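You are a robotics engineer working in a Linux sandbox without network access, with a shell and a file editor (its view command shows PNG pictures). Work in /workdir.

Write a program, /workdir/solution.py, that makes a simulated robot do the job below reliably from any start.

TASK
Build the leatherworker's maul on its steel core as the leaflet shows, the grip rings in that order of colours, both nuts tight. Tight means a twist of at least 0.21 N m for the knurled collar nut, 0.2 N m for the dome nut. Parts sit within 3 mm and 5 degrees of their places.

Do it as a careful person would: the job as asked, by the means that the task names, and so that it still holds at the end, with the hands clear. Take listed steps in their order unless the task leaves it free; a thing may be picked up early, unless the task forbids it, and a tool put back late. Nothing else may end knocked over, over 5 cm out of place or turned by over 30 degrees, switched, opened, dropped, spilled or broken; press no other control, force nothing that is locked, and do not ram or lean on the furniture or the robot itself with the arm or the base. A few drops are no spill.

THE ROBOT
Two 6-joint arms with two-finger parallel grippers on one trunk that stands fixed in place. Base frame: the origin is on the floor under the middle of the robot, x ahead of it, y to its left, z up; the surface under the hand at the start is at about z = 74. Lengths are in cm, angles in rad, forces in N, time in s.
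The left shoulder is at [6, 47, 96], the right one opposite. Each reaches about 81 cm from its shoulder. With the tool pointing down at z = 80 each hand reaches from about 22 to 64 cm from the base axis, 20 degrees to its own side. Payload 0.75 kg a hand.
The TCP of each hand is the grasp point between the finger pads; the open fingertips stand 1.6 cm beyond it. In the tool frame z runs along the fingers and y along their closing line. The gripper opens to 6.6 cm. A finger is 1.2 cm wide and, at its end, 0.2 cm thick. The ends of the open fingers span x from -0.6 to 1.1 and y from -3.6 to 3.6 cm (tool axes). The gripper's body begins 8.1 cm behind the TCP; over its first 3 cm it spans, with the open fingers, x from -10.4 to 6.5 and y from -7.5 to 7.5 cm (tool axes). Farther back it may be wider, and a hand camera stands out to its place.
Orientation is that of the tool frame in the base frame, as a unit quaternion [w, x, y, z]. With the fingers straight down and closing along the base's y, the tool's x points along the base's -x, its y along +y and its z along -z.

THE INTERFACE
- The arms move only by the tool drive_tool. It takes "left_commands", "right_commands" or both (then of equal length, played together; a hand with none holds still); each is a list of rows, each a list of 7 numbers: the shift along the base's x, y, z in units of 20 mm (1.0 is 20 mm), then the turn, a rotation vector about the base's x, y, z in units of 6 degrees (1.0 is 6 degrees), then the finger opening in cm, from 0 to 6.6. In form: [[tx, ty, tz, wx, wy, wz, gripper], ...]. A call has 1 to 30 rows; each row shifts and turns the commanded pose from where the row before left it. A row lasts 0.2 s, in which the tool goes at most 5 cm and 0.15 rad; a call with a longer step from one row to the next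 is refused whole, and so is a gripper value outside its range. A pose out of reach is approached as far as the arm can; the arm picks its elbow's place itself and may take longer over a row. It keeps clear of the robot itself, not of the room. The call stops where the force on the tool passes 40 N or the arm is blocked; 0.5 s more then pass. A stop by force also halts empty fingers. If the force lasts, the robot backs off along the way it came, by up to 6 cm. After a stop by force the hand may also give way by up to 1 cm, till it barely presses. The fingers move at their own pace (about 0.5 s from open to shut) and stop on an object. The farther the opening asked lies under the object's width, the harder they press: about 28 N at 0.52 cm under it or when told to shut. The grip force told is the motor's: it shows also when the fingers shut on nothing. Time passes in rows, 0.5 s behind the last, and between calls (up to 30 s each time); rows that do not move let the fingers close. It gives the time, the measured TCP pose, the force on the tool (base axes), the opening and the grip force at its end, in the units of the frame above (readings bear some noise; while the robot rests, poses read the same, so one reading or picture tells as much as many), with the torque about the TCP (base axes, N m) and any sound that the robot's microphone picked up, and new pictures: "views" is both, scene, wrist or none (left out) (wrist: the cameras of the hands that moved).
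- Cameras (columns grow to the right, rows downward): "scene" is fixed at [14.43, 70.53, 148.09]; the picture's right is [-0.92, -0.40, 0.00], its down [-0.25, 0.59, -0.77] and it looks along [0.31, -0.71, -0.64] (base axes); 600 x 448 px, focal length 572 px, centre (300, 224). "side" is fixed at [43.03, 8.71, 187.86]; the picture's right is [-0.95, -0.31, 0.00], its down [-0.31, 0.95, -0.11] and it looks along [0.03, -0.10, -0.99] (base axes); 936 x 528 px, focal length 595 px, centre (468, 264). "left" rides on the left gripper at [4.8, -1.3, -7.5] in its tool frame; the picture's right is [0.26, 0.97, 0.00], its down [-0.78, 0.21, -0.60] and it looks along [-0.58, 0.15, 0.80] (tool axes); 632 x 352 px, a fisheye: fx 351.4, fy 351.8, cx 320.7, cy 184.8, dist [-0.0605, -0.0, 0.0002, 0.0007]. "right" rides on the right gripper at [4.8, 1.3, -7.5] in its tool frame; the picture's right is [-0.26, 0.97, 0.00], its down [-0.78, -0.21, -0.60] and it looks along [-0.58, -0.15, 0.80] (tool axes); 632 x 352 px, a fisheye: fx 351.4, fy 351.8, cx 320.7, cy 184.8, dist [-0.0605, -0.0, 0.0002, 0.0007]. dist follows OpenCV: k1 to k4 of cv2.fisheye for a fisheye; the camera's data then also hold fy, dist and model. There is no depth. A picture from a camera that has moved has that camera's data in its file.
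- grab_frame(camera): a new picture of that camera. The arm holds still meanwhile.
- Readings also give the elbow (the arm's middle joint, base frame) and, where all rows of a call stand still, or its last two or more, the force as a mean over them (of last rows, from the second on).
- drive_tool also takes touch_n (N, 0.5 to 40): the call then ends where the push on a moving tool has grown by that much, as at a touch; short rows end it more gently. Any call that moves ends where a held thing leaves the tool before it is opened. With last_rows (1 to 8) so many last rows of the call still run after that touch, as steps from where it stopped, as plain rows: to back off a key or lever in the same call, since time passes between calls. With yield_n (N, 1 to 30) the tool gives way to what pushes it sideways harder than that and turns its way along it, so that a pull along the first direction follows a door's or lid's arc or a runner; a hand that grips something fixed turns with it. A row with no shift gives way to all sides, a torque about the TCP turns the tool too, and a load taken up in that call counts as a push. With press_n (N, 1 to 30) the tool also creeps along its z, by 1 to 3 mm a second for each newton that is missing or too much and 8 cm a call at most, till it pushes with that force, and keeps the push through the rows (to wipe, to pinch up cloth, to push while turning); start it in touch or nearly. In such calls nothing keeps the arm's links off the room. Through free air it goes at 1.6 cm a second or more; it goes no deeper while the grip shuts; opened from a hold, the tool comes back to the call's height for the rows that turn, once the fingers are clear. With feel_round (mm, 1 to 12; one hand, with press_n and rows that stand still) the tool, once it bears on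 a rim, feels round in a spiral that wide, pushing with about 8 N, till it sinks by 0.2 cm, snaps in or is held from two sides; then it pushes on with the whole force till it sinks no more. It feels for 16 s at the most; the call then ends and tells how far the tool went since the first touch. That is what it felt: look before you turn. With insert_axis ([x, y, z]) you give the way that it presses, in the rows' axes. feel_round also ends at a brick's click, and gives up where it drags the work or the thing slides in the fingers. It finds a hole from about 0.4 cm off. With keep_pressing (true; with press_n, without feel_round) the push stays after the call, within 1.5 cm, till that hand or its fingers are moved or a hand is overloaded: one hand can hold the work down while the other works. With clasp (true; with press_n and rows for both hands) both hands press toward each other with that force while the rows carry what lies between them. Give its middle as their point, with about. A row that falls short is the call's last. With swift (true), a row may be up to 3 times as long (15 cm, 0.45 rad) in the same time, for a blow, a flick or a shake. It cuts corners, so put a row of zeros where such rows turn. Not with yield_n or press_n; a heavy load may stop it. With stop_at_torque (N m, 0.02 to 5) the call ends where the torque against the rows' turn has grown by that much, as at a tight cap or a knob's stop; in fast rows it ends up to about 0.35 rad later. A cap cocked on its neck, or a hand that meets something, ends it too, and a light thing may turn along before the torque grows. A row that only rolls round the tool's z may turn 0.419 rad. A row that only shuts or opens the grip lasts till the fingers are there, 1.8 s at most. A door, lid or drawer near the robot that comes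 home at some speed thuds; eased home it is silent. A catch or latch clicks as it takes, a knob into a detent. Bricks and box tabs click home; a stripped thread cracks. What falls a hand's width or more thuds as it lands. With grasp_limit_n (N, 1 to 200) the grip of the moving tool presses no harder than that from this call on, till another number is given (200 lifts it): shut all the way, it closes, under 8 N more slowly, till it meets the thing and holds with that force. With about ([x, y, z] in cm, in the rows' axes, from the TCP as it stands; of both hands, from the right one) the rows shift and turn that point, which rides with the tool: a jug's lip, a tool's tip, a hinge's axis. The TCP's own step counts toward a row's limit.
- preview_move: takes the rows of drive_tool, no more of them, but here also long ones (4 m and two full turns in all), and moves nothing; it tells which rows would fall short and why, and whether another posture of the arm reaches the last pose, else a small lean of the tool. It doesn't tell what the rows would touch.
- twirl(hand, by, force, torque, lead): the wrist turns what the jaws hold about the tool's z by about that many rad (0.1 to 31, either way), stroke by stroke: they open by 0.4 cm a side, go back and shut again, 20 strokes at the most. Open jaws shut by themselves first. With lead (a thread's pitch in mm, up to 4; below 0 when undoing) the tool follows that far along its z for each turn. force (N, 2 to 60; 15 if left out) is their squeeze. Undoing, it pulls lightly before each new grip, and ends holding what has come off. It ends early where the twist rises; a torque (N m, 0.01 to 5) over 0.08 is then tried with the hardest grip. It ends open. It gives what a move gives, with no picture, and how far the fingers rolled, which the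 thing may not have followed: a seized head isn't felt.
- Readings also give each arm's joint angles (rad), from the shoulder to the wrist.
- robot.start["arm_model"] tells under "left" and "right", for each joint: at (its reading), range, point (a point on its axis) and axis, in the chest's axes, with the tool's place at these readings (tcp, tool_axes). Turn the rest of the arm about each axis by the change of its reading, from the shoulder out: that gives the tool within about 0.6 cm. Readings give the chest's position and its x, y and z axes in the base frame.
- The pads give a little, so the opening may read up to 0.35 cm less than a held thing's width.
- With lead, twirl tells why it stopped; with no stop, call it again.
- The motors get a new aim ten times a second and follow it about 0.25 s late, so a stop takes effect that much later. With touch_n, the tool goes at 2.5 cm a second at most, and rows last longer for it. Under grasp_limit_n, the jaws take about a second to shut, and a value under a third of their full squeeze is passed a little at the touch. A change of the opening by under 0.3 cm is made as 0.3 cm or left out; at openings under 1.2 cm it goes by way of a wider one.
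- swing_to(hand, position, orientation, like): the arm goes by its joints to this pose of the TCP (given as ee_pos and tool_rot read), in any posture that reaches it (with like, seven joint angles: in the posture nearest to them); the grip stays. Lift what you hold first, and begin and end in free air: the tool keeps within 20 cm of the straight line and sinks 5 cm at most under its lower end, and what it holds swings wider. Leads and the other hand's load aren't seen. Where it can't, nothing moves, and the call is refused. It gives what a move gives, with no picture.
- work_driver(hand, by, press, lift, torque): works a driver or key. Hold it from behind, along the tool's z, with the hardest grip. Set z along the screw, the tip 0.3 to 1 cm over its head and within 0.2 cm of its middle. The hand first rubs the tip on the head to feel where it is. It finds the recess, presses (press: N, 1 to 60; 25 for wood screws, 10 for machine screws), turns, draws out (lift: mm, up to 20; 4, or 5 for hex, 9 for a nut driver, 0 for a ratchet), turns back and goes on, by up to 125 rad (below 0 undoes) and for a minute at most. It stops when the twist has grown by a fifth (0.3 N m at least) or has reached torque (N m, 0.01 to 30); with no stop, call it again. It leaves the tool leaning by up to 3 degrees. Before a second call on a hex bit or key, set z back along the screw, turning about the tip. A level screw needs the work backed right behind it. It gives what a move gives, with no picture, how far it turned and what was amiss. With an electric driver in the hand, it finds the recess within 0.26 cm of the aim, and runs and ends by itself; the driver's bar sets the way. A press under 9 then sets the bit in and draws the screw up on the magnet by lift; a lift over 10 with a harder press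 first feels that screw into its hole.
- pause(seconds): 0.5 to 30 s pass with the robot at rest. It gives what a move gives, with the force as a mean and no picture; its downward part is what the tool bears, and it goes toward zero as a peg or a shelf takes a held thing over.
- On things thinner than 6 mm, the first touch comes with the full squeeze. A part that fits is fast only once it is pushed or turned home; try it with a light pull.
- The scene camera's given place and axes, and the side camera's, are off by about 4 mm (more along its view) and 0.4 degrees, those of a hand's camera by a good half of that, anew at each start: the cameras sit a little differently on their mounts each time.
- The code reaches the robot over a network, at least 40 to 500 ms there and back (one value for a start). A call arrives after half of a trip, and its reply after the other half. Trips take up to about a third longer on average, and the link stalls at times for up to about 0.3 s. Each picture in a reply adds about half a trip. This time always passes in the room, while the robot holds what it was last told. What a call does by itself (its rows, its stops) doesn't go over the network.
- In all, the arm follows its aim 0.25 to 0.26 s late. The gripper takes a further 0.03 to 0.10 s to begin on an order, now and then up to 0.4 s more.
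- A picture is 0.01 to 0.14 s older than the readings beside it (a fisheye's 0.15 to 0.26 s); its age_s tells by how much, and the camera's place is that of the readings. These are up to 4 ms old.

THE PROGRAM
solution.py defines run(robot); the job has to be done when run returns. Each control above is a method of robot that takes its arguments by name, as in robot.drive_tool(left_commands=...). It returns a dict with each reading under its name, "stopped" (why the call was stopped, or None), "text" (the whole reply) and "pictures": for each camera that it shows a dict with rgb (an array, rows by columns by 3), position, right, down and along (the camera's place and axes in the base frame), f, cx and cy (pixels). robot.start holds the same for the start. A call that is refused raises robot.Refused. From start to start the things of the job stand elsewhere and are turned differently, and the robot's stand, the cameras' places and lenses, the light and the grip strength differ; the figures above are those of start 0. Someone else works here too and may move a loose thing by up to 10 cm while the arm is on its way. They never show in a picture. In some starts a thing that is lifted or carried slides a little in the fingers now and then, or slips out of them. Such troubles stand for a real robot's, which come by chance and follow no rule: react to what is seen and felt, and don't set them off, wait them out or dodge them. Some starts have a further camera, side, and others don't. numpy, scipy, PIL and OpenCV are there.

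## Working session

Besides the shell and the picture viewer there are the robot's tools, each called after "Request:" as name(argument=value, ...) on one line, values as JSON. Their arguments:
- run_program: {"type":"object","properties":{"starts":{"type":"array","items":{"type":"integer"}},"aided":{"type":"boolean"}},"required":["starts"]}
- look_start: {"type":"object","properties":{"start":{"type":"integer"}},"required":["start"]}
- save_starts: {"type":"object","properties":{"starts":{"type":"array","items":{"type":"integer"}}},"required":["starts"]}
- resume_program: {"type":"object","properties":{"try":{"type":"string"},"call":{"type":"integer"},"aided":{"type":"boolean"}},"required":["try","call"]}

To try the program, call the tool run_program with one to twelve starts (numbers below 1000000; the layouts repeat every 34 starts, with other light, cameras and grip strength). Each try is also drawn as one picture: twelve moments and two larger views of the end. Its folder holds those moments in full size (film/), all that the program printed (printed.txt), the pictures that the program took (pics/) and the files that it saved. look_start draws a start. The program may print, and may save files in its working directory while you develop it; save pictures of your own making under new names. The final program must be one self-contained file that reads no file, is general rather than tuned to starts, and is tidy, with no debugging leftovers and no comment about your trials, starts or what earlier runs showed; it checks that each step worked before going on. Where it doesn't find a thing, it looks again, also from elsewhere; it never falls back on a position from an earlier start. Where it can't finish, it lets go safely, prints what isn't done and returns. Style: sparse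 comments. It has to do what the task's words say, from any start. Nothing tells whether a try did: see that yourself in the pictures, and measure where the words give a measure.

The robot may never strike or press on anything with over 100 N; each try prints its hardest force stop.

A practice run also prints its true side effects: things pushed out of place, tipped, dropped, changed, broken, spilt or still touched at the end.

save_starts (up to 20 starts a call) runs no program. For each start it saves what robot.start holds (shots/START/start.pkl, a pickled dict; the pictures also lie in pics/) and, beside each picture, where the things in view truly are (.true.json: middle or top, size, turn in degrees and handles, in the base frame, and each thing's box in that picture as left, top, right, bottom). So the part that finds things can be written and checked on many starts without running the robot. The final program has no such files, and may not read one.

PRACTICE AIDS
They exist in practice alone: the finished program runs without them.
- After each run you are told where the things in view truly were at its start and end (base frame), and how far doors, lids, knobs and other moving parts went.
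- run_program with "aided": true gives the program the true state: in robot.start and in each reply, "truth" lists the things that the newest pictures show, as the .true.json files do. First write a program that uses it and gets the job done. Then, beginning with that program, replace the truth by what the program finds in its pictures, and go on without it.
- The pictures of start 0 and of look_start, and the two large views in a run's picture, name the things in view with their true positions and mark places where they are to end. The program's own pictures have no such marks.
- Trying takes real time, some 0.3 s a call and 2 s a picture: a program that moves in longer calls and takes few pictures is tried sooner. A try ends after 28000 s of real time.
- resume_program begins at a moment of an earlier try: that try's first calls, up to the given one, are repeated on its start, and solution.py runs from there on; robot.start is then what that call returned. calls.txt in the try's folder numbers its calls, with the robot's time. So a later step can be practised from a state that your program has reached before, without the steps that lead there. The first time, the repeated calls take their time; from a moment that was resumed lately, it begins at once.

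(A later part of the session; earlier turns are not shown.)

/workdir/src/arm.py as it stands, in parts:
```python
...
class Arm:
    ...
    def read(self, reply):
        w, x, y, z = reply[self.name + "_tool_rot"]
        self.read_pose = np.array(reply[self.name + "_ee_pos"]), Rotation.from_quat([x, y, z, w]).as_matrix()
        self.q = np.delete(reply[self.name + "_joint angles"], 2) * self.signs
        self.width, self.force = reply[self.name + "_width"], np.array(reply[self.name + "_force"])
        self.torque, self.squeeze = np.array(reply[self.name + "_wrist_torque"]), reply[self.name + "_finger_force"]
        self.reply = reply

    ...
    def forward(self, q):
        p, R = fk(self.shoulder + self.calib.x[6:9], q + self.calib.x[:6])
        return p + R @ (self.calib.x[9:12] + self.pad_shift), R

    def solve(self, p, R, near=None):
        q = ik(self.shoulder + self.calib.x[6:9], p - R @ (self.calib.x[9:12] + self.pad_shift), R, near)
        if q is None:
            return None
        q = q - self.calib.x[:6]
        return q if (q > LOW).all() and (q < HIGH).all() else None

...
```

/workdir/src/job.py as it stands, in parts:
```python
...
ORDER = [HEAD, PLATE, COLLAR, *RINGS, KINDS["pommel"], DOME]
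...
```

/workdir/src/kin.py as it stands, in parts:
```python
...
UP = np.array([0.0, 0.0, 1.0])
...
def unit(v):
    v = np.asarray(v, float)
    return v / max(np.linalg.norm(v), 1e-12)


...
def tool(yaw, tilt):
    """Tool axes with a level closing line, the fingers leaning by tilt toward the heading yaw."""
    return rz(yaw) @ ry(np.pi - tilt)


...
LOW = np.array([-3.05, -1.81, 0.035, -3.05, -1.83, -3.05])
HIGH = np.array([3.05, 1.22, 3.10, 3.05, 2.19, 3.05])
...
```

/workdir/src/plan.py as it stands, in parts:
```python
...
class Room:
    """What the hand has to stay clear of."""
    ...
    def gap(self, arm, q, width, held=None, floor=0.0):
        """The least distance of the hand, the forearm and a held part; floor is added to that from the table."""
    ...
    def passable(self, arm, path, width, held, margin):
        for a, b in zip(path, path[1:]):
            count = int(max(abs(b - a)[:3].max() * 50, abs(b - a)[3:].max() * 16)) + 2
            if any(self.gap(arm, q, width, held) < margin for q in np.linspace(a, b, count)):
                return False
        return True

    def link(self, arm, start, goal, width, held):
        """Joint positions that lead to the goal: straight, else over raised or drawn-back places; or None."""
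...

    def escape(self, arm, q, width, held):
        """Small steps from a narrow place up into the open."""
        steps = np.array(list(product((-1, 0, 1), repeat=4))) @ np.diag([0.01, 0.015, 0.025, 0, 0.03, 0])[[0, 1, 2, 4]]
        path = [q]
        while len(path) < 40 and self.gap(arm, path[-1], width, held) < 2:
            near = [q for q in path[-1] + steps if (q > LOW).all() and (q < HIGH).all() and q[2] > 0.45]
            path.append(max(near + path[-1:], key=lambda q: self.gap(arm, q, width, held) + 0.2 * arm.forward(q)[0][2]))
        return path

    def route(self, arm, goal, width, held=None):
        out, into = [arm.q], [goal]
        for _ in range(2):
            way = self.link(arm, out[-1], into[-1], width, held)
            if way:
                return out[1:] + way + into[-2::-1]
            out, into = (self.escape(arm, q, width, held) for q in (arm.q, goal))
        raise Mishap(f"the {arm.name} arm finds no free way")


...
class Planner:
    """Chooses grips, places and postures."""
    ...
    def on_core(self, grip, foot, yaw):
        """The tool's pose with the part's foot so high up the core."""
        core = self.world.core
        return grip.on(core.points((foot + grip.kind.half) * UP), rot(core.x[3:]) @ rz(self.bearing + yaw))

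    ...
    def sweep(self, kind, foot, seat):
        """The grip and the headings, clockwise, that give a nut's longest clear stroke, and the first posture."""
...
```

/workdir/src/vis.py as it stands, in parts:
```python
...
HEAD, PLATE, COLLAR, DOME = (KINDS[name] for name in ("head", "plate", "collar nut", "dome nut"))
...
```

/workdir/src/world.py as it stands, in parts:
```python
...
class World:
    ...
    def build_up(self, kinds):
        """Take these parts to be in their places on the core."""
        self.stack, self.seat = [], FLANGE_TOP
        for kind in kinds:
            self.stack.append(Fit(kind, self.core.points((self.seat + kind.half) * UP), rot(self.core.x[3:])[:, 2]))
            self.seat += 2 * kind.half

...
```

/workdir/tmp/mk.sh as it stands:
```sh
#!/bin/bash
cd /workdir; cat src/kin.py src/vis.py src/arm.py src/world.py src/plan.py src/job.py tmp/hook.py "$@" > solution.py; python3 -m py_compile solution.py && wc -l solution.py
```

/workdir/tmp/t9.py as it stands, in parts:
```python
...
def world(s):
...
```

```bash
cd /workdir; for r in 92 99; do echo == $r; grep -nE "MISHAP|Mishap:|Trouble:|cut|astray|again|refused|swing|misfit|slow|resists|sweep|END" runs/022_start$r/log.txt | cut -c1-190; done | head -150
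```

```text
== 92
49:  swing [ 0.98  0.46  1.97  0.   -0.13 -0.23] [ 0.98  0.46  1.97  0.03 -0.14 -0.25] None
54:  swing [ 0.78  0.18  1.76  0.06  0.15 -0.07] [ 0.78  0.18  1.77  0.06  0.14 -0.07] None
92:  swing [ 0.98  0.65  1.72 -1.29 -0.15  1.11] [ 0.98  0.66  1.72 -1.31 -0.15  1.13] None
97:  swing [ 0.95  0.51  1.4  -1.72  0.13  1.7 ] [ 0.95  0.51  1.4  -1.75  0.13  1.73] None
150:sweep 40.0 [ 60.  -67.5]
225:    resists [0.16] 3.08
227:    slow [0.17 0.26 0.12] 3.08 [5.8 4.8 0.3] 27.5 0.0 []
229:    slow [0.16 0.18 0.2 ] 3.04 [ 7.5  4.2 -0.2] 27.1 0.22 []
232:    slow [0.15 0.17 0.14] 3.04 [ 8.2  5.8 -0.1] 27.0 0.23 []
234:    slow [0.13 0.25 0.2 ] 3.0 [7.3 5.1 1.3] 27.3 0.24 []
236:    slow [0.02 0.19 0.21] 2.98 [9.6 7.9 0.7] 23.5 0.25 []
238:    slow [0.1  0.23 0.17] 3.02 [7.3 5.2 1.2] 24.4 0.22 []
240:    slow [0.17 0.04 0.12] 2.84 [9.3 7.9 1.2] 27.3 0.24 []
244:  astray [ 0.67  0.42  2.12  1.36  0.14 -1.34] [ 0.67  0.34  2.13  1.09  0.14 -1.08]
245:  swing [ 0.74  0.3   2.37  1.13 -0.13 -0.78] [ 0.74  0.3   2.37  1.15 -0.14 -0.8 ] None
252:  swing [ 0.67  0.3   2.04  1.05  0.13 -0.79] [ 0.67  0.31  2.03  1.05  0.13 -0.79] None
282:  swing [ 0.4   0.21  2.33 -0.34 -0.15  0.27] [ 0.4   0.21  2.34 -0.33 -0.14  0.26] None
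287:  swing [ 0.48  0.34  1.97  0.15  0.14 -0.35] [ 0.48  0.35  1.97  0.17  0.15 -0.37] None
547:MISHAP Traceback (most recent call last):
553:<run_path>.Mishap: the black ring isn't where it was
648:  swing [ 0.28  0.4   2.05 -0.32 -0.14  0.24] [ 0.28  0.4   2.05 -0.27 -0.15  0.2 ] None
653:  swing [ 0.27  0.22  2.02  0.61  0.11 -0.66] [ 0.27  0.22  2.01  0.61  0.11 -0.65] None
654:  swing [ 0.26  0.23  2.01  0.6   0.15 -0.68] [ 0.26  0.23  2.01  0.59  0.15 -0.66] None
681:sweep 80.0 [ 67.5 -67.5]
682:  swing [ 0.65  0.7   0.93 -1.06 -0.13  1.18] [ 0.65  0.7   0.93 -1.07 -0.13  1.19] None
746:    resists [ 0.01 -0.01  0.05  0.11] 2.52
748:    slow [0.06 0.08 0.09] 2.48 [ 6.4  1.2 -0.4] 26.8 0.0 []
751:    slow [0.05 0.07 0.09] 2.32 [ 6.9  4.  -1.2] 27.4 0.17 []
753:    slow [0.08 0.1  0.12] 2.5 [ 5.7  1.  -2.8] 27.1 0.19 []
756:    slow [0.13 0.11 0.08] 2.44 [ 7.1  3.  -2.5] 27.3 0.2 []
758:    slow [0.14 0.12 0.1 ] 2.46 [ 6.3  1.6 -1.7] 26.7 0.22 []
760:    slow [0.13 0.07 0.11] 2.48 [ 5.9  1.9 -1.5] 27.0 0.23 []
762:    slow [0.12 0.1  0.1 ] 2.48 [ 5.   0.9 -2.4] 26.8 0.24 []
767:    slow [0.11 0.17 0.11] 2.48 [ 6.1  1.6 -2.2] 26.5 0.26 []
769:    slow [0.14 0.14 0.1 ] 2.48 [ 5.7  2.3 -1.5] 26.7 0.27 []
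772:MISHAP Traceback (most recent call last):
777:<run_path>.Mishap: the right arm finds no free way
779:MISHAP Traceback (most recent call last):
784:<run_path>.Mishap: the right arm finds no free way
786:MISHAP Traceback (most recent call last):
791:<run_path>.Mishap: the right arm finds no free way
793:MISHAP Traceback (most recent call last):
798:<run_path>.Mishap: the right arm finds no free way
800:MISHAP Traceback (most recent call last):
805:<run_path>.Mishap: the right arm finds no free way
807:MISHAP Traceback (most recent call last):
812:<run_path>.Mishap: the right arm finds no free way
819:    self.persist(lambda again: self.park_both())
826:    self.persist(lambda again: self.park_both())
838:<run_path>.Mishap: the right arm finds no free way
840:END Thu Dec 31 16:18:01 2026 100.67
== 99
104:  swing [ 0.73  0.36  2.18  1.18 -0.14 -0.94] [ 0.73  0.36  2.19  1.18 -0.15 -0.93] None
109:  swing [ 0.7   0.36  1.93  1.14  0.15 -1.  ] [ 0.7   0.35  1.93  1.15  0.15 -1.01] None
134:sweep 75.0 [ 67.5 -67.5]
135:  swing [ 0.55  0.44  1.34 -0.69 -0.15  0.52] [ 0.55  0.44  1.34 -0.69 -0.15  0.52] None
203:    resists [0.2] 3.09
205:    slow [0.25 0.02 0.3 ] 3.09 [ 4.   0.8 -1.9] 31.7 0.0 []
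207:    slow [0.29 0.19 0.29] 3.09 [ 4.1  2.7 -1.9] 31.8 0.26 []
209:    slow [0.3  0.24 0.3 ] 3.09 [ 1.2 -2.9  0.8] 32.1 0.27 []
213:  swing [ 0.43  0.26  2.24 -0.18  0.12  0.09] [ 0.43  0.26  2.24 -0.19  0.13  0.11] None
216:  swing [ 0.53  0.27  2.38  0.64 -0.14 -0.4 ] [ 0.53  0.27  2.38  0.63 -0.15 -0.39] None
221:  swing [ 0.56  0.27  2.07  0.74  0.14 -0.68] [ 0.56  0.28  2.07  0.74  0.14 -0.68] None
610:sweep 80.0 [ 75. -75.]
611:  swing [ 0.63  0.62  1.03 -1.2  -0.11  1.49] [ 0.63  0.62  1.04 -1.16 -0.12  1.45] None
671:    resists [0.07 0.13] 2.52
673:    slow [0.07 0.09 0.13] 2.52 [ 5.7  1.9 -2. ] 32.2 0.0 []
675:    slow [0.11 0.06 0.11] 2.52 [ 5.7  1.3 -0.9] 32.1 0.2 []
677:    slow [0.07 0.05 0.14] 2.49 [ 5.1  0.5 -0.8] 32.3 0.22 []
679:    slow [0.1  0.13 0.13] 2.49 [6.8 2.1 0.5] 32.4 0.24 []
681:    slow [0.11 0.11 0.05] 2.49 [6.  2.3 0. ] 32.1 0.26 []
684:  swing [-0.04 -0.11  1.95 -0.77  0.15  0.32] [-0.04 -0.12  1.96 -0.82  0.15  0.37] None
685:END Thu Dec 31 15:57:26 2026 51.54
```

View /workdir/runs/022_start92/film.png

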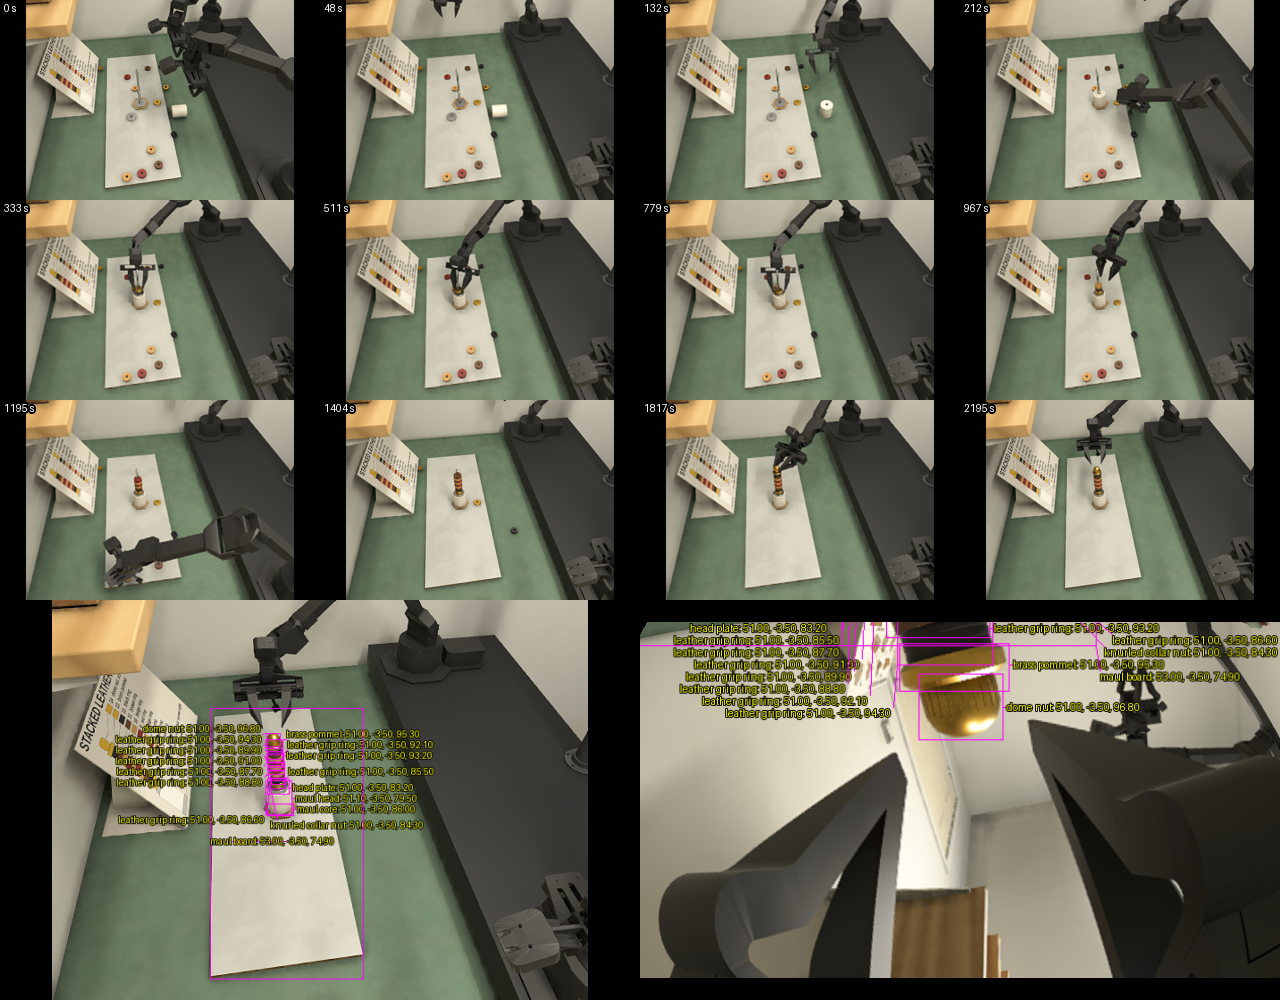

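```bash
cd /workdir; ls runs; ls tmp/exp*; head -3 runs/022_start99/log.txt | cut -c1-200; sed -n 610,684p runs/022_start99/log.txt | grep -E "run|resists|slow" | cut -c1-150; echo; sed -n 134,210p runs/022_start99/log.txt | grep -E "run|resists|slow" | cut -c1-150
```

```text
003_start5
004_start5
004_start7
005_start5
006_start0
006_start16
006_start22
006_start26
006_start4
006_start9
007_start11
007_start7
008_start11
009_start0
009_start11
009_start12
009_start16
009_start2
009_start21
009_start3
009_start31
009_start4
009_start5
010_start12
011_start12
012_start12
013_start12
014_start12
015_start21
017_start34
017_start38
017_start41
017_start43
017_start5
017_start50
017_start55
017_start58
017_start60
017_start65
018_start58
019_start58
020_start65
021_start65
022_start92
022_start99
tmp/exp1.py
tmp/exp10.py
tmp/exp11.py
tmp/exp12.py
tmp/exp2.py
tmp/exp3.py
tmp/exp4.py
tmp/exp5.py
tmp/exp6.py
tmp/exp7.py
tmp/exp8.py
tmp/exp9.py
/workdir/runs/022_start99 Thu Dec 31 14:49:12 2026
tipview 0.5 [51.02 -8.36 96.8 ] [ 0.02  0.02 -0.07 -0.   -0.01 -0.02]
   [1]
    run [0.15 0.12 0.06 0.13 0.1  0.12 0.17] 2.49 [-5.3 -8.6 -0.1]
    run [-0.02 -0.01  0.04 -0.07  0.03  0.03 -0.02] 2.49 [-4.4 -8.7 -0.1]
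    run [-0.03 -0.01 -0.01 -0.01  0.06  0.01  0.02] 2.49 [-2.9 -7.4 -0.9]
    run [ 0.01 -0.01  0.02  0.03 -0.04  0.02  0.03] 2.49 [-3.5 -7.   0.1]
    run [ 0.02  0.   -0.02 -0.01  0.01 -0.01 -0.02] 2.49 [-4.1 -7.9  0.4]
    run [ 0.01  0.   -0.02  0.    0.04 -0.02 -0.01] 2.49 [-3.5 -6.2 -0.4]
    run [-0.02 -0.03  0.01  0.01  0.01  0.02 -0.02] 2.49 [-2.5 -7.1 -0.7]
    run [ 0.    0.04 -0.04  0.03 -0.03 -0.01 -0.02] 2.49 [-2.2 -6.7 -0.6]
    run [-0.02 -0.02 -0.01 -0.04 -0.01  0.03 -0.02] 2.52 [-4.  -7.9 -0.4]
    run [-0.04 -0.04 -0.03 -0.02 -0.01  0.03  0.01] 2.52 [-2.5 -7.   0.6]
    run [ 0.02 -0.02 -0.02  0.   -0.01  0.03  0.02] 2.49 [-4.6 -7.7 -1.2]
    run [-0.02  0.01  0.01  0.    0.   -0.01  0.02] 2.49 [-2.8 -7.5 -0.5]
    run [-0.03  0.01  0.01  0.01 -0.02  0.01  0.03] 2.49 [-2.8 -7.9 -0.6]
    run [-0.01 -0.03  0.01 -0.01  0.04  0.04  0.07] 2.49 [-4.5 -7.7  0.3]
    resists [0.07 0.13] 2.52
    slow [0.07 0.09 0.13] 2.52 [ 5.7  1.9 -2. ] 32.2 0.0 []
    slow [0.11 0.06 0.11] 2.52 [ 5.7  1.3 -0.9] 32.1 0.2 []
    slow [0.07 0.05 0.14] 2.49 [ 5.1  0.5 -0.8] 32.3 0.22 []
    slow [0.1  0.13 0.13] 2.49 [6.8 2.1 0.5] 32.4 0.24 []
    slow [0.11 0.11 0.05] 2.49 [6.  2.3 0. ] 32.1 0.26 []

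    run [0.11 0.13 0.04 0.11 0.12 0.14] 3.12 [-2.6 -7.2  0.1]
    run [ 0.   -0.04  0.01 -0.01  0.   -0.02] 3.09 [-2.1 -6.9  2.4]
    run [ 0.03 -0.01 -0.01 -0.02  0.   -0.03] 3.09 [-4.4 -6.9  2.3]
    run [ 0.    0.02  0.02 -0.06 -0.02  0.02] 3.09 [-3.3 -7.   1.2]
    run [ 0.06  0.   -0.02 -0.04  0.01  0.03] 3.12 [-3.7 -6.5  1.8]
    run [ 0.07  0.01  0.   -0.02  0.01  0.02] 3.09 [-2.2 -6.9  3. ]
    run [ 0.05  0.02  0.    0.04 -0.02  0.02] 3.09 [-3.9 -6.4  2. ]
    run [-0.01  0.    0.    0.    0.   -0.03] 3.09 [-1.4 -6.4  1.8]
    run [-0.02 -0.01  0.02  0.01 -0.04  0.01] 3.09 [-3.3 -6.4  2.3]
    run [ 0.04 -0.01  0.01  0.01  0.02 -0.01] 3.09 [-3.4 -5.   1.3]
    run [-0.02 -0.03 -0.01  0.    0.04  0.03] 3.09 [-3.2 -5.9  2.5]
    run [-0.01 -0.02 -0.04  0.03  0.02  0.03] 3.09 [-2.3 -5.4  0.6]
    run [-0.02 -0.05  0.02  0.   -0.01  0.02] 3.09 [-2.5 -4.6  1.4]
    run [ 0.   -0.02  0.03 -0.01  0.02 -0.01] 3.09 [-1.8 -6.6  2.4]
    run [-0.03 -0.01  0.    0.04  0.02  0.03] 3.09 [-2.  -5.2  0.6]
    run [-0.02 -0.03  0.02  0.    0.03  0.05] 3.09 [-3.1 -6.5  1.3]
    resists [0.2] 3.09
    slow [0.25 0.02 0.3 ] 3.09 [ 4.   0.8 -1.9] 31.7 0.0 []
    slow [0.29 0.19 0.29] 3.09 [ 4.1  2.7 -1.9] 31.8 0.26 []
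    slow [0.3  0.24 0.3 ] 3.09 [ 1.2 -2.9  0.8] 32.1 0.27 []
```

```bash
cd /workdir; for r in 013_start12 014_start12 015_start21; do echo == $r; ls runs/$r | head -5; wc -l runs/$r/log.txt; grep -v "^   \[" runs/$r/log.txt | tail -32 | cut -c1-210; done
```

```text
== 013_start12
calls.txt
d001_v.jpg
d002_v.jpg
d003_v.jpg
d004_v.jpg
67 runs/013_start12/log.txt
     0.25 stopped in row 3 (right hand): the held thing left the tool; the comma yaw 56.93 True 2.45 0.0 -0.07 [ 0.33  1.9  -1.44] [] 
     0.32 stopped in row 3 (right hand): the held thing left the tool; the comma yaw 57.39 True 2.45 0.0 -0.12 [-0.07  5.11 -1.37] [] 
     0.42 stopped in row 3 (right hand): the held thing left the tool; the comma yaw 56.33 True 2.45 0.0 -0.11 [-0.51 -0.58 -0.53] [] 
deep
     0.16 None yaw 18.24 True 2.21 2.0 0.14 [ 3.35 -2.19  6.21] [] [('bras', 128.0, 3), ('dome', 157.0, 3), ('maul', -91.0, 3)]
roll
     0.16 HIT  yaw 40.75 True 2.57 2.39 -0.19 [ 3.32  4.79 -1.48] [] 
     0.2 None yaw 16.25 True 2.57 2.3 0.25 [ 0.92 -4.19  6.83] [] [('bras', 127.0, 2), ('dome', 155.0, 2), ('maul', -92.0, 2)]
descend
     0.16 stopped in row 3 (right hand): the held thing left the tool; the comma yaw 59.08 True 2.16 0.0 -0.07 [ 0.39  0.97 -0.55] [] 
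     0.2 stopped in row 3 (right hand): the held thing left the tool; the comma yaw 59.91 True 2.14 0.0 -0.14 [-0.11  4.85 -1.07] [] 
     0.25 stopped in row 3 (right hand): the held thing left the tool; the comma yaw 59.34 True 2.16 0.0 -0.12 [-0.14  3.59 -0.75] [] 
     0.32 stopped in row 3 (right hand): the held thing left the tool; the comma yaw 58.41 True 2.23 0.0 -0.08 [-1.85  1.41 -0.59] [] 
     0.42 stopped in row 3 (right hand): the held thing left the tool; the comma yaw 59.44 True 2.18 0.0 -0.14 [-0.26  3.55  0.55] [] 
low
     0.16 None yaw 18.83 True 2.5 2.52 0.22 [ 3.87 -2.44  5.34] [] [('bras', 126.0, 0), ('dome', 154.0, 0), ('maul', -92.0, 0)]
t60
     0.16 None yaw 19.02 True 2.5 2.52 0.22 [-0.83 -1.16  4.94] [] [('bras', 125.0, 0), ('dome', 153.0, 0), ('maul', -92.0, 0)]
t45
     0.16 None yaw 18.97 True 2.5 2.45 0.22 [-4.17 -2.97  6.24] [] [('bras', 124.0, 1), ('dome', 152.0, 1), ('maul', -92.0, 1)]
t45tip
     0.16 None yaw 18.37 True 2.5 2.5 0.22 [-4.11 -3.06  4.77] [] [('bras', 123.0, 0), ('dome', 151.0, 0), ('maul', -92.0, 0)]
t25
     0.16 HIT  yaw 66.14 True 2.48 2.48 -0.13 [3.77 8.38 5.41] [] 
     0.2 None yaw 19.08 True 2.5 2.45 0.19 [-7.65 -2.43  3.78] [] [('bras', 122.0, 1), ('dome', 150.0, 1), ('maul', -92.0, 1)]
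t25tip
     0.16 stopped in row 3 (right hand): the held thing left the tool; the comma yaw 57.92 False 2.45 0.0 -0.01 [-1.42 -1.2  -0.63] [] 
     0.2 stopped in row 5 (right hand): the held thing left the tool; the comma yaw 46.55 True 2.48 0.0 -0.01 [-0.67  0.08  0.21] [] 
     0.25 stopped in row 6 (right hand): the held thing left the tool; the comma yaw 42.1 False 2.48 0.0 0.05 [-2.37 -2.28 -0.4 ] [] 
     0.32 stopped in row 1 (right hand): the held thing left the tool; the comma yaw 71.54 False 2.23 0.0 -0.1 [0.23 2.13 0.4 ] [] 
     0.42 stopped in row 6 (right hand): the held thing left the tool; the comma yaw 40.2 False 2.5 0.0 0.01 [-2.47 -0.92  0.06] [] 
Thu Dec 31 02:39:41 2026
== 014_start12
calls.txt
film
film.png
log.txt
pics
37 runs/014_start12/log.txt
   22 72 1.7 grip 25.1 dt 6.6 torque -0.17 nut,pommel (34.0, 11.0) []
limit 6
   72 22 7 grip 6.2 dt 2.1 torque 0.04 nut,pommel (33.0, 11.0) []
limit 11
   72 22 7 grip 9.7 dt 2.4 torque 0.17 nut,pommel (28.0, 10.0) []
   72 22 7 grip 10.0 dt 2.1 torque 0.15 nut,pommel (26.0, 9.0) []
limit 17
   72 22 7 grip 15.4 dt 2.2 torque 0.12 nut,pommel (19.0, 8.0) []
   72 22 7 grip 16.1 dt 2.3 torque 0.19 nut,pommel (16.0, 6.0) []
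limit 200
   72 22 7 grip 25.4 dt 2.1 torque 0.24 nut,pommel (8.0, 5.0) []
   72 22 7 grip 25.1 dt 2.5 torque 0.19 nut,pommel (6.0, 3.0) []
loosen
   22 72 1.7 grip 24.8 dt 6.6 torque -0.14 nut,pommel (34.0, 10.0) []
weak creep
   72 22 7 grip 12.0 dt 2.2 torque 0.08 nut,pommel (23.0, 9.0) []
   72 22 7 grip 12.0 dt 2.1 torque 0.09 nut,pommel (21.0, 8.0) []
   72 22 7 grip 12.1 dt 2.1 torque 0.11 nut,pommel (20.0, 6.0) []
   72 22 0.85 grip 12.3 dt 13.2 torque 0.13 nut,pommel (14.0, 1.0) []
   72 22 0.85 grip 12.1 dt 13.3 torque 0.14 nut,pommel (11.0, -2.0) []
   72 22 0.85 grip 11.9 dt 13.2 torque 0.17 nut,pommel (9.0, -4.0) []
   72 22 0.85 grip 12.1 dt 13.3 torque 0.12 nut,pommel (7.0, -6.0) []
   72 22 0.85 grip 12.6 dt 13.1 torque 0.13 nut,pommel (5.0, -8.0) []
   72 22 0.85 grip 12.3 dt 13.1 torque 0.2 nut,pommel (4.0, -9.0) []
   72 22 0.85 grip 12.2 dt 13.7 torque 0.1 nut,pommel (3.0, -10.0) []
full
   72 22 7 grip 25.5 dt 2.3 torque 0.14 nut,pommel (2.0, -11.0) []
   72 22 7 grip 25.0 dt 2.1 torque 0.14 nut,pommel (1.0, -11.0) []
   72 22 0.85 grip 24.9 dt 13.2 torque 0.17 nut,pommel (-2.0, -15.0) []
   72 22 0.85 grip 25.0 dt 13.0 torque 0.17 nut,pommel (-6.0, -19.0) []
   72 22 0.85 grip 25.1 dt 13.1 torque 0.23 nut,pommel (-9.0, -21.0) []
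Thu Dec 31 03:09:11 2026
== 015_start21
calls.txt
d001_tip.jpg
d002_tip.jpg
d003_tip.jpg
d004_tip.jpg
72 runs/015_start21/log.txt
  stock False plate [23.55 49.25 74.4 ] [ 0. -0.  1.] 0.12
  stock False plate [67.27  0.29 76.3 ] [ 0.7  -0.72  0.  ] 0.1
  stock False plate [63.27 -6.67 75.6 ] [-0. -0.  1.] 0.1
  stock False beige ring [51.18 49.08 74.55] [-0. -0.  1.] 0.1
core [ 51.22 -13.62  75.2 ] [-0.12 -0.06  0.  ] 72.69 [array([-0.49,  0.02,  0.01]), array([ 0.03, -0.07, -0.07])]
[-1.41 -0.04  1.96  1.07  0.74 -1.49] [ 17.05   8.13 105.15]
      T [ 24.85   3.85 105.3 ] [('ring', [40.9, -7.3, 75.7], 0, 139.0), ('ring', [44.4, 5.6, 75.7], 0, -2.0)]
      T [ 24.85   3.85 105.3 ] [('ring', [40.9, -7.3, 75.7], 0, 139.0), ('ring', [44.4, 5.6, 75.7], 0, -2.0)]
      T [ 24.85   3.85 105.3 ] [('ring', [40.9, -7.3, 75.7], 0, 139.0), ('ring', [44.4, 5.6, 75.7], 0, -2.0)]
      T [ 24.85   3.85 105.3 ] [('ring', [40.9, -7.3, 75.7], 0, 139.0), ('ring', [44.4, 5.6, 75.7], 0, -2.0)]
      T [ 24.85   3.85 105.3 ] [('ring', [40.9, -7.3, 75.7], 0, 139.0), ('ring', [44.4, 5.6, 75.7], 0, -2.0)]
      T [ 24.85   3.85 105.3 ] [('ring', [40.9, -7.3, 75.7], 0, 139.0), ('ring', [44.4, 5.6, 75.7], 0, -2.0)]
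      T [ 24.85   3.85 105.3 ] [('ring', [40.9, -7.3, 75.7], 0, 139.0), ('ring', [44.4, 5.6, 75.7], 0, -2.0)]
      T [ 24.85   3.85 105.3 ] [('ring', [40.9, -7.3, 75.7], 0, 139.0), ('ring', [44.4, 5.6, 75.7], 0, -2.0)]
      T [ 24.85   3.85 105.3 ] [('ring', [40.9, -7.3, 75.7], 0, 139.0), ('ring', [44.4, 5.6, 75.7], 0, -2.0)]
      T [ 24.85   3.85 105.3 ] [('ring', [40.9, -7.3, 75.7], 0, 139.0), ('ring', [44.4, 5.6, 75.7], 0, -2.0)]
      T [ 24.85   3.85 105.3 ] [('ring', [40.9, -7.3, 75.7], 0, 139.0), ('ring', [44.4, 5.6, 75.7], 0, -2.0)]
      T [ 24.85   3.85 105.3 ] [('ring', [40.9, -7.3, 75.7], 0, 139.0), ('ring', [44.4, 5.6, 75.7], 0, -2.0)]
      T [ 24.85   3.85 105.3 ] [('ring', [40.9, -7.3, 75.7], 0, 139.0), ('ring', [44.4, 5.6, 75.7], 0, -2.0)]
      T [ 24.85   3.85 105.3 ] [('ring', [40.9, -7.3, 75.7], 0, 139.0), ('ring', [44.4, 5.6, 75.7], 0, -2.0)]
      T [ 24.85   3.85 105.3 ] [('ring', [40.9, -7.3, 75.7], 0, 139.0), ('ring', [44.4, 5.6, 75.7], 0, -2.0)]
      T [ 24.85   3.85 105.3 ] [('ring', [40.9, -7.3, 75.7], 0, 139.0), ('ring', [44.4, 5.6, 75.7], 0, -2.0)]
      T [ 24.85   3.85 105.3 ] [('ring', [40.9, -7.3, 75.7], 0, 139.0), ('ring', [44.4, 5.6, 75.7], 0, -2.0)]
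      T [ 24.85   3.85 105.3 ] [('ring', [40.9, -7.3, 75.7], 0, 139.0), ('ring', [44.4, 5.6, 75.7], 0, -2.0)]
      T [ 24.85   3.85 105.3 ] [('ring', [40.9, -7.3, 75.7], 0, 139.0), ('ring', [44.4, 5.6, 75.7], 0, -2.0)]
      T [ 24.85   3.85 105.3 ] [('ring', [40.9, -7.3, 75.7], 0, 139.0), ('ring', [44.4, 5.6, 75.7], 0, -2.0)]
      T [ 24.85   3.85 105.3 ] [('ring', [40.9, -7.3, 75.7], 0, 139.0), ('ring', [44.4, 5.6, 75.7], 0, -2.0)]
      T [ 24.85   3.85 105.3 ] [('ring', [40.9, -7.3, 75.7], 0, 139.0), ('ring', [44.4, 5.6, 75.7], 0, -2.0)]
      T [ 24.85   3.85 105.3 ] [('ring', [40.9, -7.3, 75.7], 0, 139.0), ('ring', [44.4, 5.6, 75.7], 0, -2.0)]
      T [ 24.85   3.85 105.3 ] [('ring', [40.9, -7.3, 75.7], 0, 139.0), ('ring', [44.4, 5.6, 75.7], 0, -2.0)]
      T [ 24.85   3.85 105.3 ] [('ring', [40.9, -7.3, 75.7], 0, 139.0), ('ring', [44.4, 5.6, 75.7], 0, -2.0)]
      T [ 24.85   3.85 105.3 ] [('ring', [40.9, -7.3, 75.7], 0, 139.0), ('ring', [44.4, 5.6, 75.7], 0, -2.0)]
```

```bash
cd /workdir; cat tmp/exp9.py | cut -c1-220 | head -50; head -12 runs/014_start12/log.txt | cut -c1-200; echo; grep -v "^   \[" runs/012_start12/log.txt | grep -v "      T" | cut -c1-170 | head -60
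```

```text
def run(robot):
    job = Job(robot)
    try:
        job.get_bearings()
        left, right = job.arms
        job.park(right); job.park(left)
        P = np.array([41, -4, 108.]); out = []
        L = tool(-0.62, 1.0); cam = P - L @ unit([-0.62, 0.15, 0.77]) * 27
        R0 = tool(1.0, 1.35)
        job.go(right, right.solve(P + 9 * R0[:, 2], R0))
        ql = left.solve(cam - L @ [4.8, -1.3, -7.5], L); log(ql, cam)
        job.go(left, ql, still=2)
        for width, rolls in ((4.6, range(-165, 166, 22)), (0, range(165, -166, -30))):
            right.grip = width
            for roll in rolls:
                R = R0 @ rz(np.radians(roll)); q = right.solve(P + 9 * R[:, 2], R, right.q)
                if q is None: continue
                right.follow([q], still=2)
                v = job.look(left)
                out.append((v.rgb, v.cam.pic, v.cam.R, v.cam.c, right.pose(), right.width))
        pickle.dump(out, open('hand.pkl', 'wb'))
    except Exception:
        log(traceback.format_exc())
Thu Dec 31 02:42:02 2026
core [ 50.92 -13.41  96.8 ]
(0.0, 0.0)
loosen
   22 72 1.7 grip 24.8 dt 6.7 torque -0.12 nut,pommel (5.0, 5.0) []
   22 72 1.7 grip 25.1 dt 6.6 torque -0.17 nut,pommel (34.0, 11.0) []
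limit 6
   72 22 7 grip 6.2 dt 2.1 torque 0.04 nut,pommel (33.0, 11.0) []
limit 11
   72 22 7 grip 9.7 dt 2.4 torque 0.17 nut,pommel (28.0, 10.0) []
   72 22 7 grip 10.0 dt 2.1 torque 0.15 nut,pommel (26.0, 9.0) []
limit 17

Thu Dec 31 01:57:27 2026
core [ 50.92 -13.41  96.8 ]
[('bras', 138.0), ('dome', 167.0), ('maul', -92.0)]
2 0 {'stop_at_torque': 0.03} dt 8.4 yaw 24.21 None [0.11] [ 4.9  1.2 -2.3]  []
2 0 {'stop_at_torque': 0.08} dt 8.5 yaw 24.11 None [0.05] [ 4.2  1.4 -2.3]  []
2 1 {} dt 5.5 yaw 24.0 None [0.22 0.16 0.15 0.13 0.13] [ 5.6  1.9 -3.3] [('bras', 136.0), ('dome', 165.0), ('maul', -92.0)] []
2 1 {'stop_at_torque': 0.05} dt 1.3 yaw 70.18 stopped in row 3 (right hand): the torque grew by the amount [-0.16] [-7.1 -0.2 -3.4] [('bras', 137.0), ('dome', 166.0), ('m
2 1 {'stop_at_torque': 0.1} dt 3.2 yaw 62.24 stopped in row 6 (right hand): the torque grew by the amount [-0.18] [-5.4 -0.8 -0.1] [('bras', 136.0), ('dome', 165.0), ('ma
2 1 {'stop_at_torque': 0.15} dt 5.6 yaw 50.4 stopped in row 12 (right hand): the torque grew by the amoun [-0.19] [-3.3 -0.2 -0.3] [('bras', 134.0), ('dome', 163.0), ('ma
2 1 {'stop_at_torque': 0.2} dt 9.6 yaw 24.28 None [0.22] [ 4.1  1.1 -5. ] [('bras', 131.0), ('dome', 160.0), ('maul', -92.0)] []
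8 0 {'stop_at_torque': 0.03} dt 2.5 yaw 24.32 None [0.06] [ 4.3  1.2 -2.9]  []
8 0 {'stop_at_torque': 0.08} dt 2.5 yaw 24.31 None [0.06] [ 5.1  1.8 -2.5]  []
8 1 {} dt 2.2 yaw 24.3 None [0.19 0.18 0.11 0.09 0.12] [ 6.1  1.8 -5.4] [('bras', 131.0), ('dome', 160.0), ('maul', -92.0)] []
8 1 {'stop_at_torque': 0.05} dt 1.1 yaw 70.53 stopped in row 3 (right hand): the torque grew by the amount [-0.25] [-7.2 -2.5 -3.6] [('bras', 133.0), ('dome', 162.0), ('m
8 1 {'stop_at_torque': 0.1} dt 2.1 yaw 54.02 stopped in row 5 (right hand): the torque grew by the amount [-0.24] [-4.4 -1.4 -2.1] [('bras', 134.0), ('dome', 163.0), ('ma
8 1 {'stop_at_torque': 0.15} dt 3.3 yaw 39.39 stopped in row 6 (right hand): the torque grew by the amount [-0.22] [-4.2 -1.1 -0.2] [('bras', 132.0), ('dome', 160.0), ('m
8 1 {'stop_at_torque': 0.2} dt 3.4 yaw 24.45 None [0.23] [6.3 3.3 0.1] [('bras', 129.0), ('dome', 158.0), ('maul', -92.0)] []
16 0 {'stop_at_torque': 0.03, 'swift': True} dt 1.8 yaw 24.34 None [0.09] [ 4.9  1.3 -3.8]  []
16 0 {'stop_at_torque': 0.08, 'swift': True} dt 1.7 yaw 24.5 None [0.08] [ 4.2  1.  -1.5]  []
16 1 {'swift': True} dt 1.5 yaw 24.71 None [0.22 0.21 0.18 0.2  0.2 ] [ 6.5  5.3 -4.3] [('bras', 129.0), ('dome', 157.0), ('maul', -92.0)] []
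16 1 {'stop_at_torque': 0.05, 'swift': True} dt 1.1 yaw 67.89 stopped in row 2 (right hand): the torque grew by the amount [-0.17] [-4.8 -0.2 -1.7] [('bras', 132.0), ('do
16 1 {'stop_at_torque': 0.1, 'swift': True} dt 1.7 yaw 32.83 stopped in row 3 (right hand): the torque grew by the amount [-0.19] [-3.7 -1.   0.5] [('bras', 129.0), ('dom
16 1 {'stop_at_torque': 0.15, 'swift': True} dt 1.7 yaw 24.38 None [0.17] [ 4.8  1.5 -5.2] [('bras', 128.0), ('dome', 157.0), ('maul', -92.0)] []
top 0 [ 0.62  0.89  0.42  0.05  1.82 -0.02] [0.35 0.   0.77]
False [-0.08 -0.03 -0.63] [('bras', 128.0), ('dome', 157.0), ('maul', -92.0)]
twirl 0.15 the twist at the wrist rose to the torque asked for clock: 1677.5
left_ee_pos: [21.7, 51.62, 104.21]
left_tool_rot: [-0.007, -0.003, 1.0, -0.01]
left_force: [0.4, 0.5, -0.3]
left_mean force: [-0.34, 0.28, -0.16]
left_wrist_torque: [0.02, 0.02, -0.01]
left_width: 4.25
left_finger_force: 0.1
left_joint angles: [-0.305, -0.644, 0.0, 2.194, 0.014, 1.611, -0.297]
left_elbow: [-6.61, 43.0, 123.61]
right_ee_pos: [50.99, -13.49, 94.87]
right_tool_rot: [-0.037, -0.199, 0.979, 0.004]
right_force: [5.6, 4.0, 0.0]
right_mean force: [3.45, 2.63, -0.8]
right_wrist_torque: [-0.09, 0.08, -0.02]
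right_width: 5.36
right_finger_force: 0.1
right_joint angles: [0.627, 0.981, 0.0, 0.354, 0.04, 1.873, 0.236]
right_elbow: [28.9, -30.41, 107.82]
chest position: [-0.01, 0.02, 95.99]
chest axes: [[1.0, 0.0, 0.0], [0.0, 1.0, 0.0], [0.0, 0.0, 1.0]]
fingers rolled: 0.087
strokes: 3
stopped: the twist at the wrist rose to the torque asked for [('bras', 132.0), ('dome', 161.0), ('maul', -88.0)]
twirl 0.25 the twist at the wrist rose to the torque asked for clock: 1690.5
left_ee_pos: [21.7, 51.62, 104.21]
left_tool_rot: [-0.007, -0.003, 1.0, -0.01]
left_force: [-0.5, 0.9, 0.1]
left_mean force: [-0.12, 0.06, -0.29]
left_wrist_torque: [0.04, 0.0, 0.02]
left_width: 4.25
left_finger_force: 0.0
left_joint angles: [-0.305, -0.644, 0.0, 2.194, 0.014, 1.611, -0.297]
left_elbow: [-6.61, 43.0, 123.61]
right_ee_pos: [50.73, -13.33, 93.94]
```

```bash
cd /workdir; grep -n "^core" runs/022_start92/log.txt; sed -n 536,566p runs/022_start92/log.txt | cut -c1-220; cat > tmp/t10.py <<'EOF'
exec(open('/workdir/tmp/t9.py').read().split("if __name__")[0])
W,arms=world(24);W.parts=[];pl=Planner(W,arms);arm=pl.builder
W.build_up(ORDER[:-1]);g,yaws,q0=pl.sweep(DOME,21.3,W.seat);W.build_up(ORDER)
for yaw in yaws[[0,3,6]]:
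    p,R=pl.on_core(g,20.6,yaw);p=p+UP-4.5*unit(R[:,2]*[1,1,0]);arm.q=arm.solve(p,R,q0)
    home=arm.solve(np.array([22,52*arm.side,104.]),tool(0,0));room=Room(W)
    print(arm.q,home,room.gap(arm,arm.q,g.width),room.gap(arm,home,g.width),[round(float(room.gap(arm,q,g.width)),1) for q in np.linspace(arm.q,home,25)])
    try: print(np.array(room.route(arm,home,g.width)))
    except Mishap as e: print(e)
EOF
python3 tmp/t10.py
```

```text
33:core [51.05 -3.27 75.2 ] [-0.12  0.07 -0.  ] 72.53 [array([-0.  ,  0.06, -0.31]), array([-0.03,  0.16, -0.18])]
 held [ 0.02 -0.07 -0.05] [ 0.27 -1.28 -0.14] 0.71 [0.82] 2.84 9 0
 put [31.    4.72 74.55] None [-0.08  0.19 -0.05] [-0.9  1.4  1.5]
fetch black ring [30.92  4.92 74.55] [0. 0. 1.] right True 0.81 1345.2
locate black ring right [-0.45 -0.36  0.  ] 0.0 [1.]
   [124]
  free [-0.  0.  1.] 0.0
identify black ring right [31.69  5.43 74.55] [ 0. -0.  1.] [0. 0.] [([0.0, -0.0, 1.0], 0.0)]
   [125]
   [126]
locate black ring right [1.81 0.32 0.  ] 0.0 [1.]
   [127]
MISHAP Traceback (most recent call last):
  File "solution.py", line 1547, in take
    self.locate(eye, part, eye.solve(*grip.on(part.centre, frame)) if arm else eye.q)
    ~~~~~~~~~~~^^^^^^^^^^^^^^^^^^^^^^^^^^^^^^^^^^^^^^^^^^^^^^^^^^^^^^^^^^^^^^^^^^^^^^
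  File "solution.py", line 1464, in locate
    raise Mishap(f"the {kind.name} isn't where it was")
<run_path>.Mishap: the black ring isn't where it was

   [128]
 foot brown ring 17.5 [-0.03  0.08  0.03] 0.28 [1.]
  stock True black ring [29.2  14.83 74.55] [ 0. -0.  1.] 0.6
  stock True pommel [42.97 -2.67 75.65] [0. 0. 1.] 0.59
  stock True dome nut [ 70.35 -32.4   75.05] [ 0. -0. -1.] 0.45
  stock False dome nut [45.9  49.34 75.32] [-0.02 -1.    0.01] 0.23
  stock False dome nut [47.66 43.47 75.31] [-0.73  0.68  0.03] 0.23
  stock False dome nut [63.52 50.36 75.32] [-1.   -0.01 -0.01] 0.21
  stock False dome nut [57.27 42.28 75.05] [-0. -0.  1.] 0.21
fetch black ring [29.2  14.83 74.55] [ 0. -0.  1.] right True 0.9 1459.6
locate black ring right [-0.03  0.21 -0.  ] 0.58 [1.]
   [129]
[ 0.35  0.99  0.77 -1.75 -1.56  1.38] [-0.3  -0.64  2.2   0.    1.58 -0.3 ] 2.4436334694058623 2.0 [2.4, 4.1, 1.6, 0.4, -0.4, -2.3, -3.2, -4.4, -5.0, -4.9, -4.1, -2.7, -0.8, 1.5, 3.1, 1.4, 0.0, -0.9, -1.5, -1.7, -1.6, -1.2, -0.5, 0.6, 2.0]
the right arm finds no free way
[ 0.39  0.62  1.48 -1.52 -1.13  1.06] [-0.3  -0.64  2.2   0.    1.58 -0.3 ] 2.4436334694058686 2.0 [2.4, 4.0, 6.8, 6.0, 4.4, 2.9, 1.9, 1.5, 1.7, 2.4, 3.6, 5.3, 6.8, 4.8, 3.1, 1.7, 0.7, -0.0, -0.5, -0.7, -0.6, -0.3, 0.2, 1.0, 2.0]
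[[-0.3  -1.14  2.3   0.    1.98 -0.3 ]
 [-0.3  -0.64  2.2   0.    1.58 -0.3 ]]
[ 0.53  0.41  1.86 -0.99 -0.77  0.71] [-0.3  -0.64  2.2   0.    1.58 -0.3 ] 2.4436334694058712 2.0 [2.4, 3.8, 6.1, 9.0, 9.0, 8.4, 8.1, 8.2, 8.7, 9.0, 9.0, 9.0, 8.9, 7.1, 5.5, 4.2, 3.2, 2.3, 1.7, 1.3, 1.1, 1.0, 1.2, 1.5, 2.0]
[[-0.3  -1.14  2.3   0.    1.98 -0.3 ]
 [-0.3  -0.64  2.2   0.    1.58 -0.3 ]]
```

```bash
cd /workdir; python3 - <<'EOF'
s=open('src/plan.py').read()
def rep(a,b):
    global s
    assert s.count(a)==1,a
    s=s.replace(a,b)
rep('''    def escape(self, arm, q, width, held):''','''    def roam(self, arm, start, goal, width, held):
        """Joint positions that lead to the goal over random postures near the two ends' own; or None."""
        rng, trees = np.random.default_rng(0), ([[start]], [[goal]])
        low, high = np.maximum(np.minimum(start, goal) - 0.4, LOW), np.minimum(np.maximum(start, goal) + 0.4, HIGH)
        margin = min(1.2, *(self.gap(arm, q, width, held) - 0.1 for q in (start, goal)))
        for k in range(800):
            own, other, aim = trees[k % 2], trees[1 - k % 2], rng.uniform(low, high)
            way = min(own, key=lambda way: np.linalg.norm(way[-1] - aim))
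            q = way[-1] + 0.4 * (aim - way[-1])
            if self.gap(arm, q, width, held) > margin + 0.3 and self.passable(arm, [way[-1], q], width, held, margin):
                own.append(way + [q])
                rest = min(other, key=lambda way: np.linalg.norm(way[-1] - q))
                if self.passable(arm, [q, rest[-1]], width, held, margin):
                    return (own[-1] + rest[::-1])[::-1 if k % 2 else 1][1:]
        return None

    def escape(self, arm, q, width, held):''')
rep('''        for _ in range(2):
            way = self.link(arm, out[-1], into[-1], width, held)
''','''        for find in (self.link, self.link, self.roam):
            way = find(arm, out[-1], into[-1], width, held)
''')
open('src/plan.py','w').write(s)
EOF
cat > tmp/t10.py <<'EOF'
exec(open('/workdir/tmp/t9.py').read().split("if __name__")[0])
for s in (24,26,31,21,5,7):
  W,arms=world(s);W.parts=[];pl=Planner(W,arms);arm=pl.builder;o=[]
  for n,kind in((13,DOME),(2,COLLAR)):
    W.build_up(ORDER[:n]);foot=W.seat;g,yaws,q0=pl.sweep(kind,foot+.7,W.seat);W.build_up(ORDER[:n+1])
    for yaw in yaws[::3]:
      p,R=pl.on_core(g,foot,yaw);p=p+UP-4.5*unit(R[:,2]*[1,1,0]);arm.q=arm.solve(p,R,q0)
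      home=arm.solve(np.array([22,52*arm.side,104.]),tool(0,0));room=Room(W);t=time.time()
      if arm.q is None: o.append('None');continue
      try:
        w=room.route(arm,home,g.width);o.append('%d(%.1f)'%(len(w),time.time()-t))
        if len(w)>2 and s==24: print(np.array([arm.forward(q)[0] for q in w]).round(0).tolist())
      except Mishap as e: o.append('FAIL')
  print(s,W.core.x[:2],o)
EOF
python3 tmp/t10.py
```

```text
[[58.0, -15.0, 128.0], [34.0, -48.0, 100.0], [22.0, -52.0, 104.0]]
[[36.0, -16.0, 106.0], [9.0, -48.0, 106.0], [22.0, -52.0, 104.0]]
[[41.0, -8.0, 102.0], [16.0, -50.0, 105.0], [22.0, -52.0, 104.0]]
[[42.0, -6.0, 106.0], [16.0, -50.0, 106.0], [22.0, -52.0, 104.0]]
[[42.0, -9.0, 102.0], [16.0, -50.0, 105.0], [22.0, -52.0, 104.0]]
24 [51.  -3.5] ['3(4.7)', '2(2.1)', '2(0.6)', '1(0.0)', '3(0.8)', '3(0.3)', '3(0.3)', '2(3.6)', '2(1.2)', '2(0.3)', '2(1.5)', '3(0.3)', '2(0.2)']
26 [56.  -8.5] ['2(0.1)', '1(0.0)', '1(0.0)', '1(0.0)', '1(0.0)', '2(0.0)', '2(0.0)', '2(0.1)', '1(0.0)', '1(0.0)', '1(0.0)', '2(0.0)', '2(0.0)']
31 [51.  -8.5] ['3(0.2)', '2(0.1)', '1(0.0)', '1(0.0)', '1(0.0)', '2(0.0)', '2(0.0)', '2(0.1)', '1(0.0)', '1(0.0)', 'None', '2(0.0)', '2(0.0)', '2(0.0)']
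21 [ 51.  -13.5] ['2(0.1)', '1(0.0)', '1(0.0)', '1(0.0)', '1(0.0)', '2(0.0)', '2(0.0)', '2(0.1)', '1(0.0)', '1(0.0)', '1(0.0)', '2(0.0)', '2(0.0)', '2(0.0)']
5 [51.  -3.5] ['3(4.7)', '2(2.1)', '2(0.6)', '1(0.0)', '3(0.8)', '3(0.3)', '3(0.3)', '2(3.6)', '2(1.2)', '2(0.3)', '2(1.5)', '3(0.3)', '2(0.2)']
7 [ 51.  -13.5] ['2(0.1)', '1(0.0)', '1(0.0)', '1(0.0)', '1(0.0)', '2(0.0)', '2(0.0)', '2(0.2)', '1(0.0)', '1(0.0)', '1(0.0)', '2(0.0)', '2(0.0)', '2(0.0)']
```

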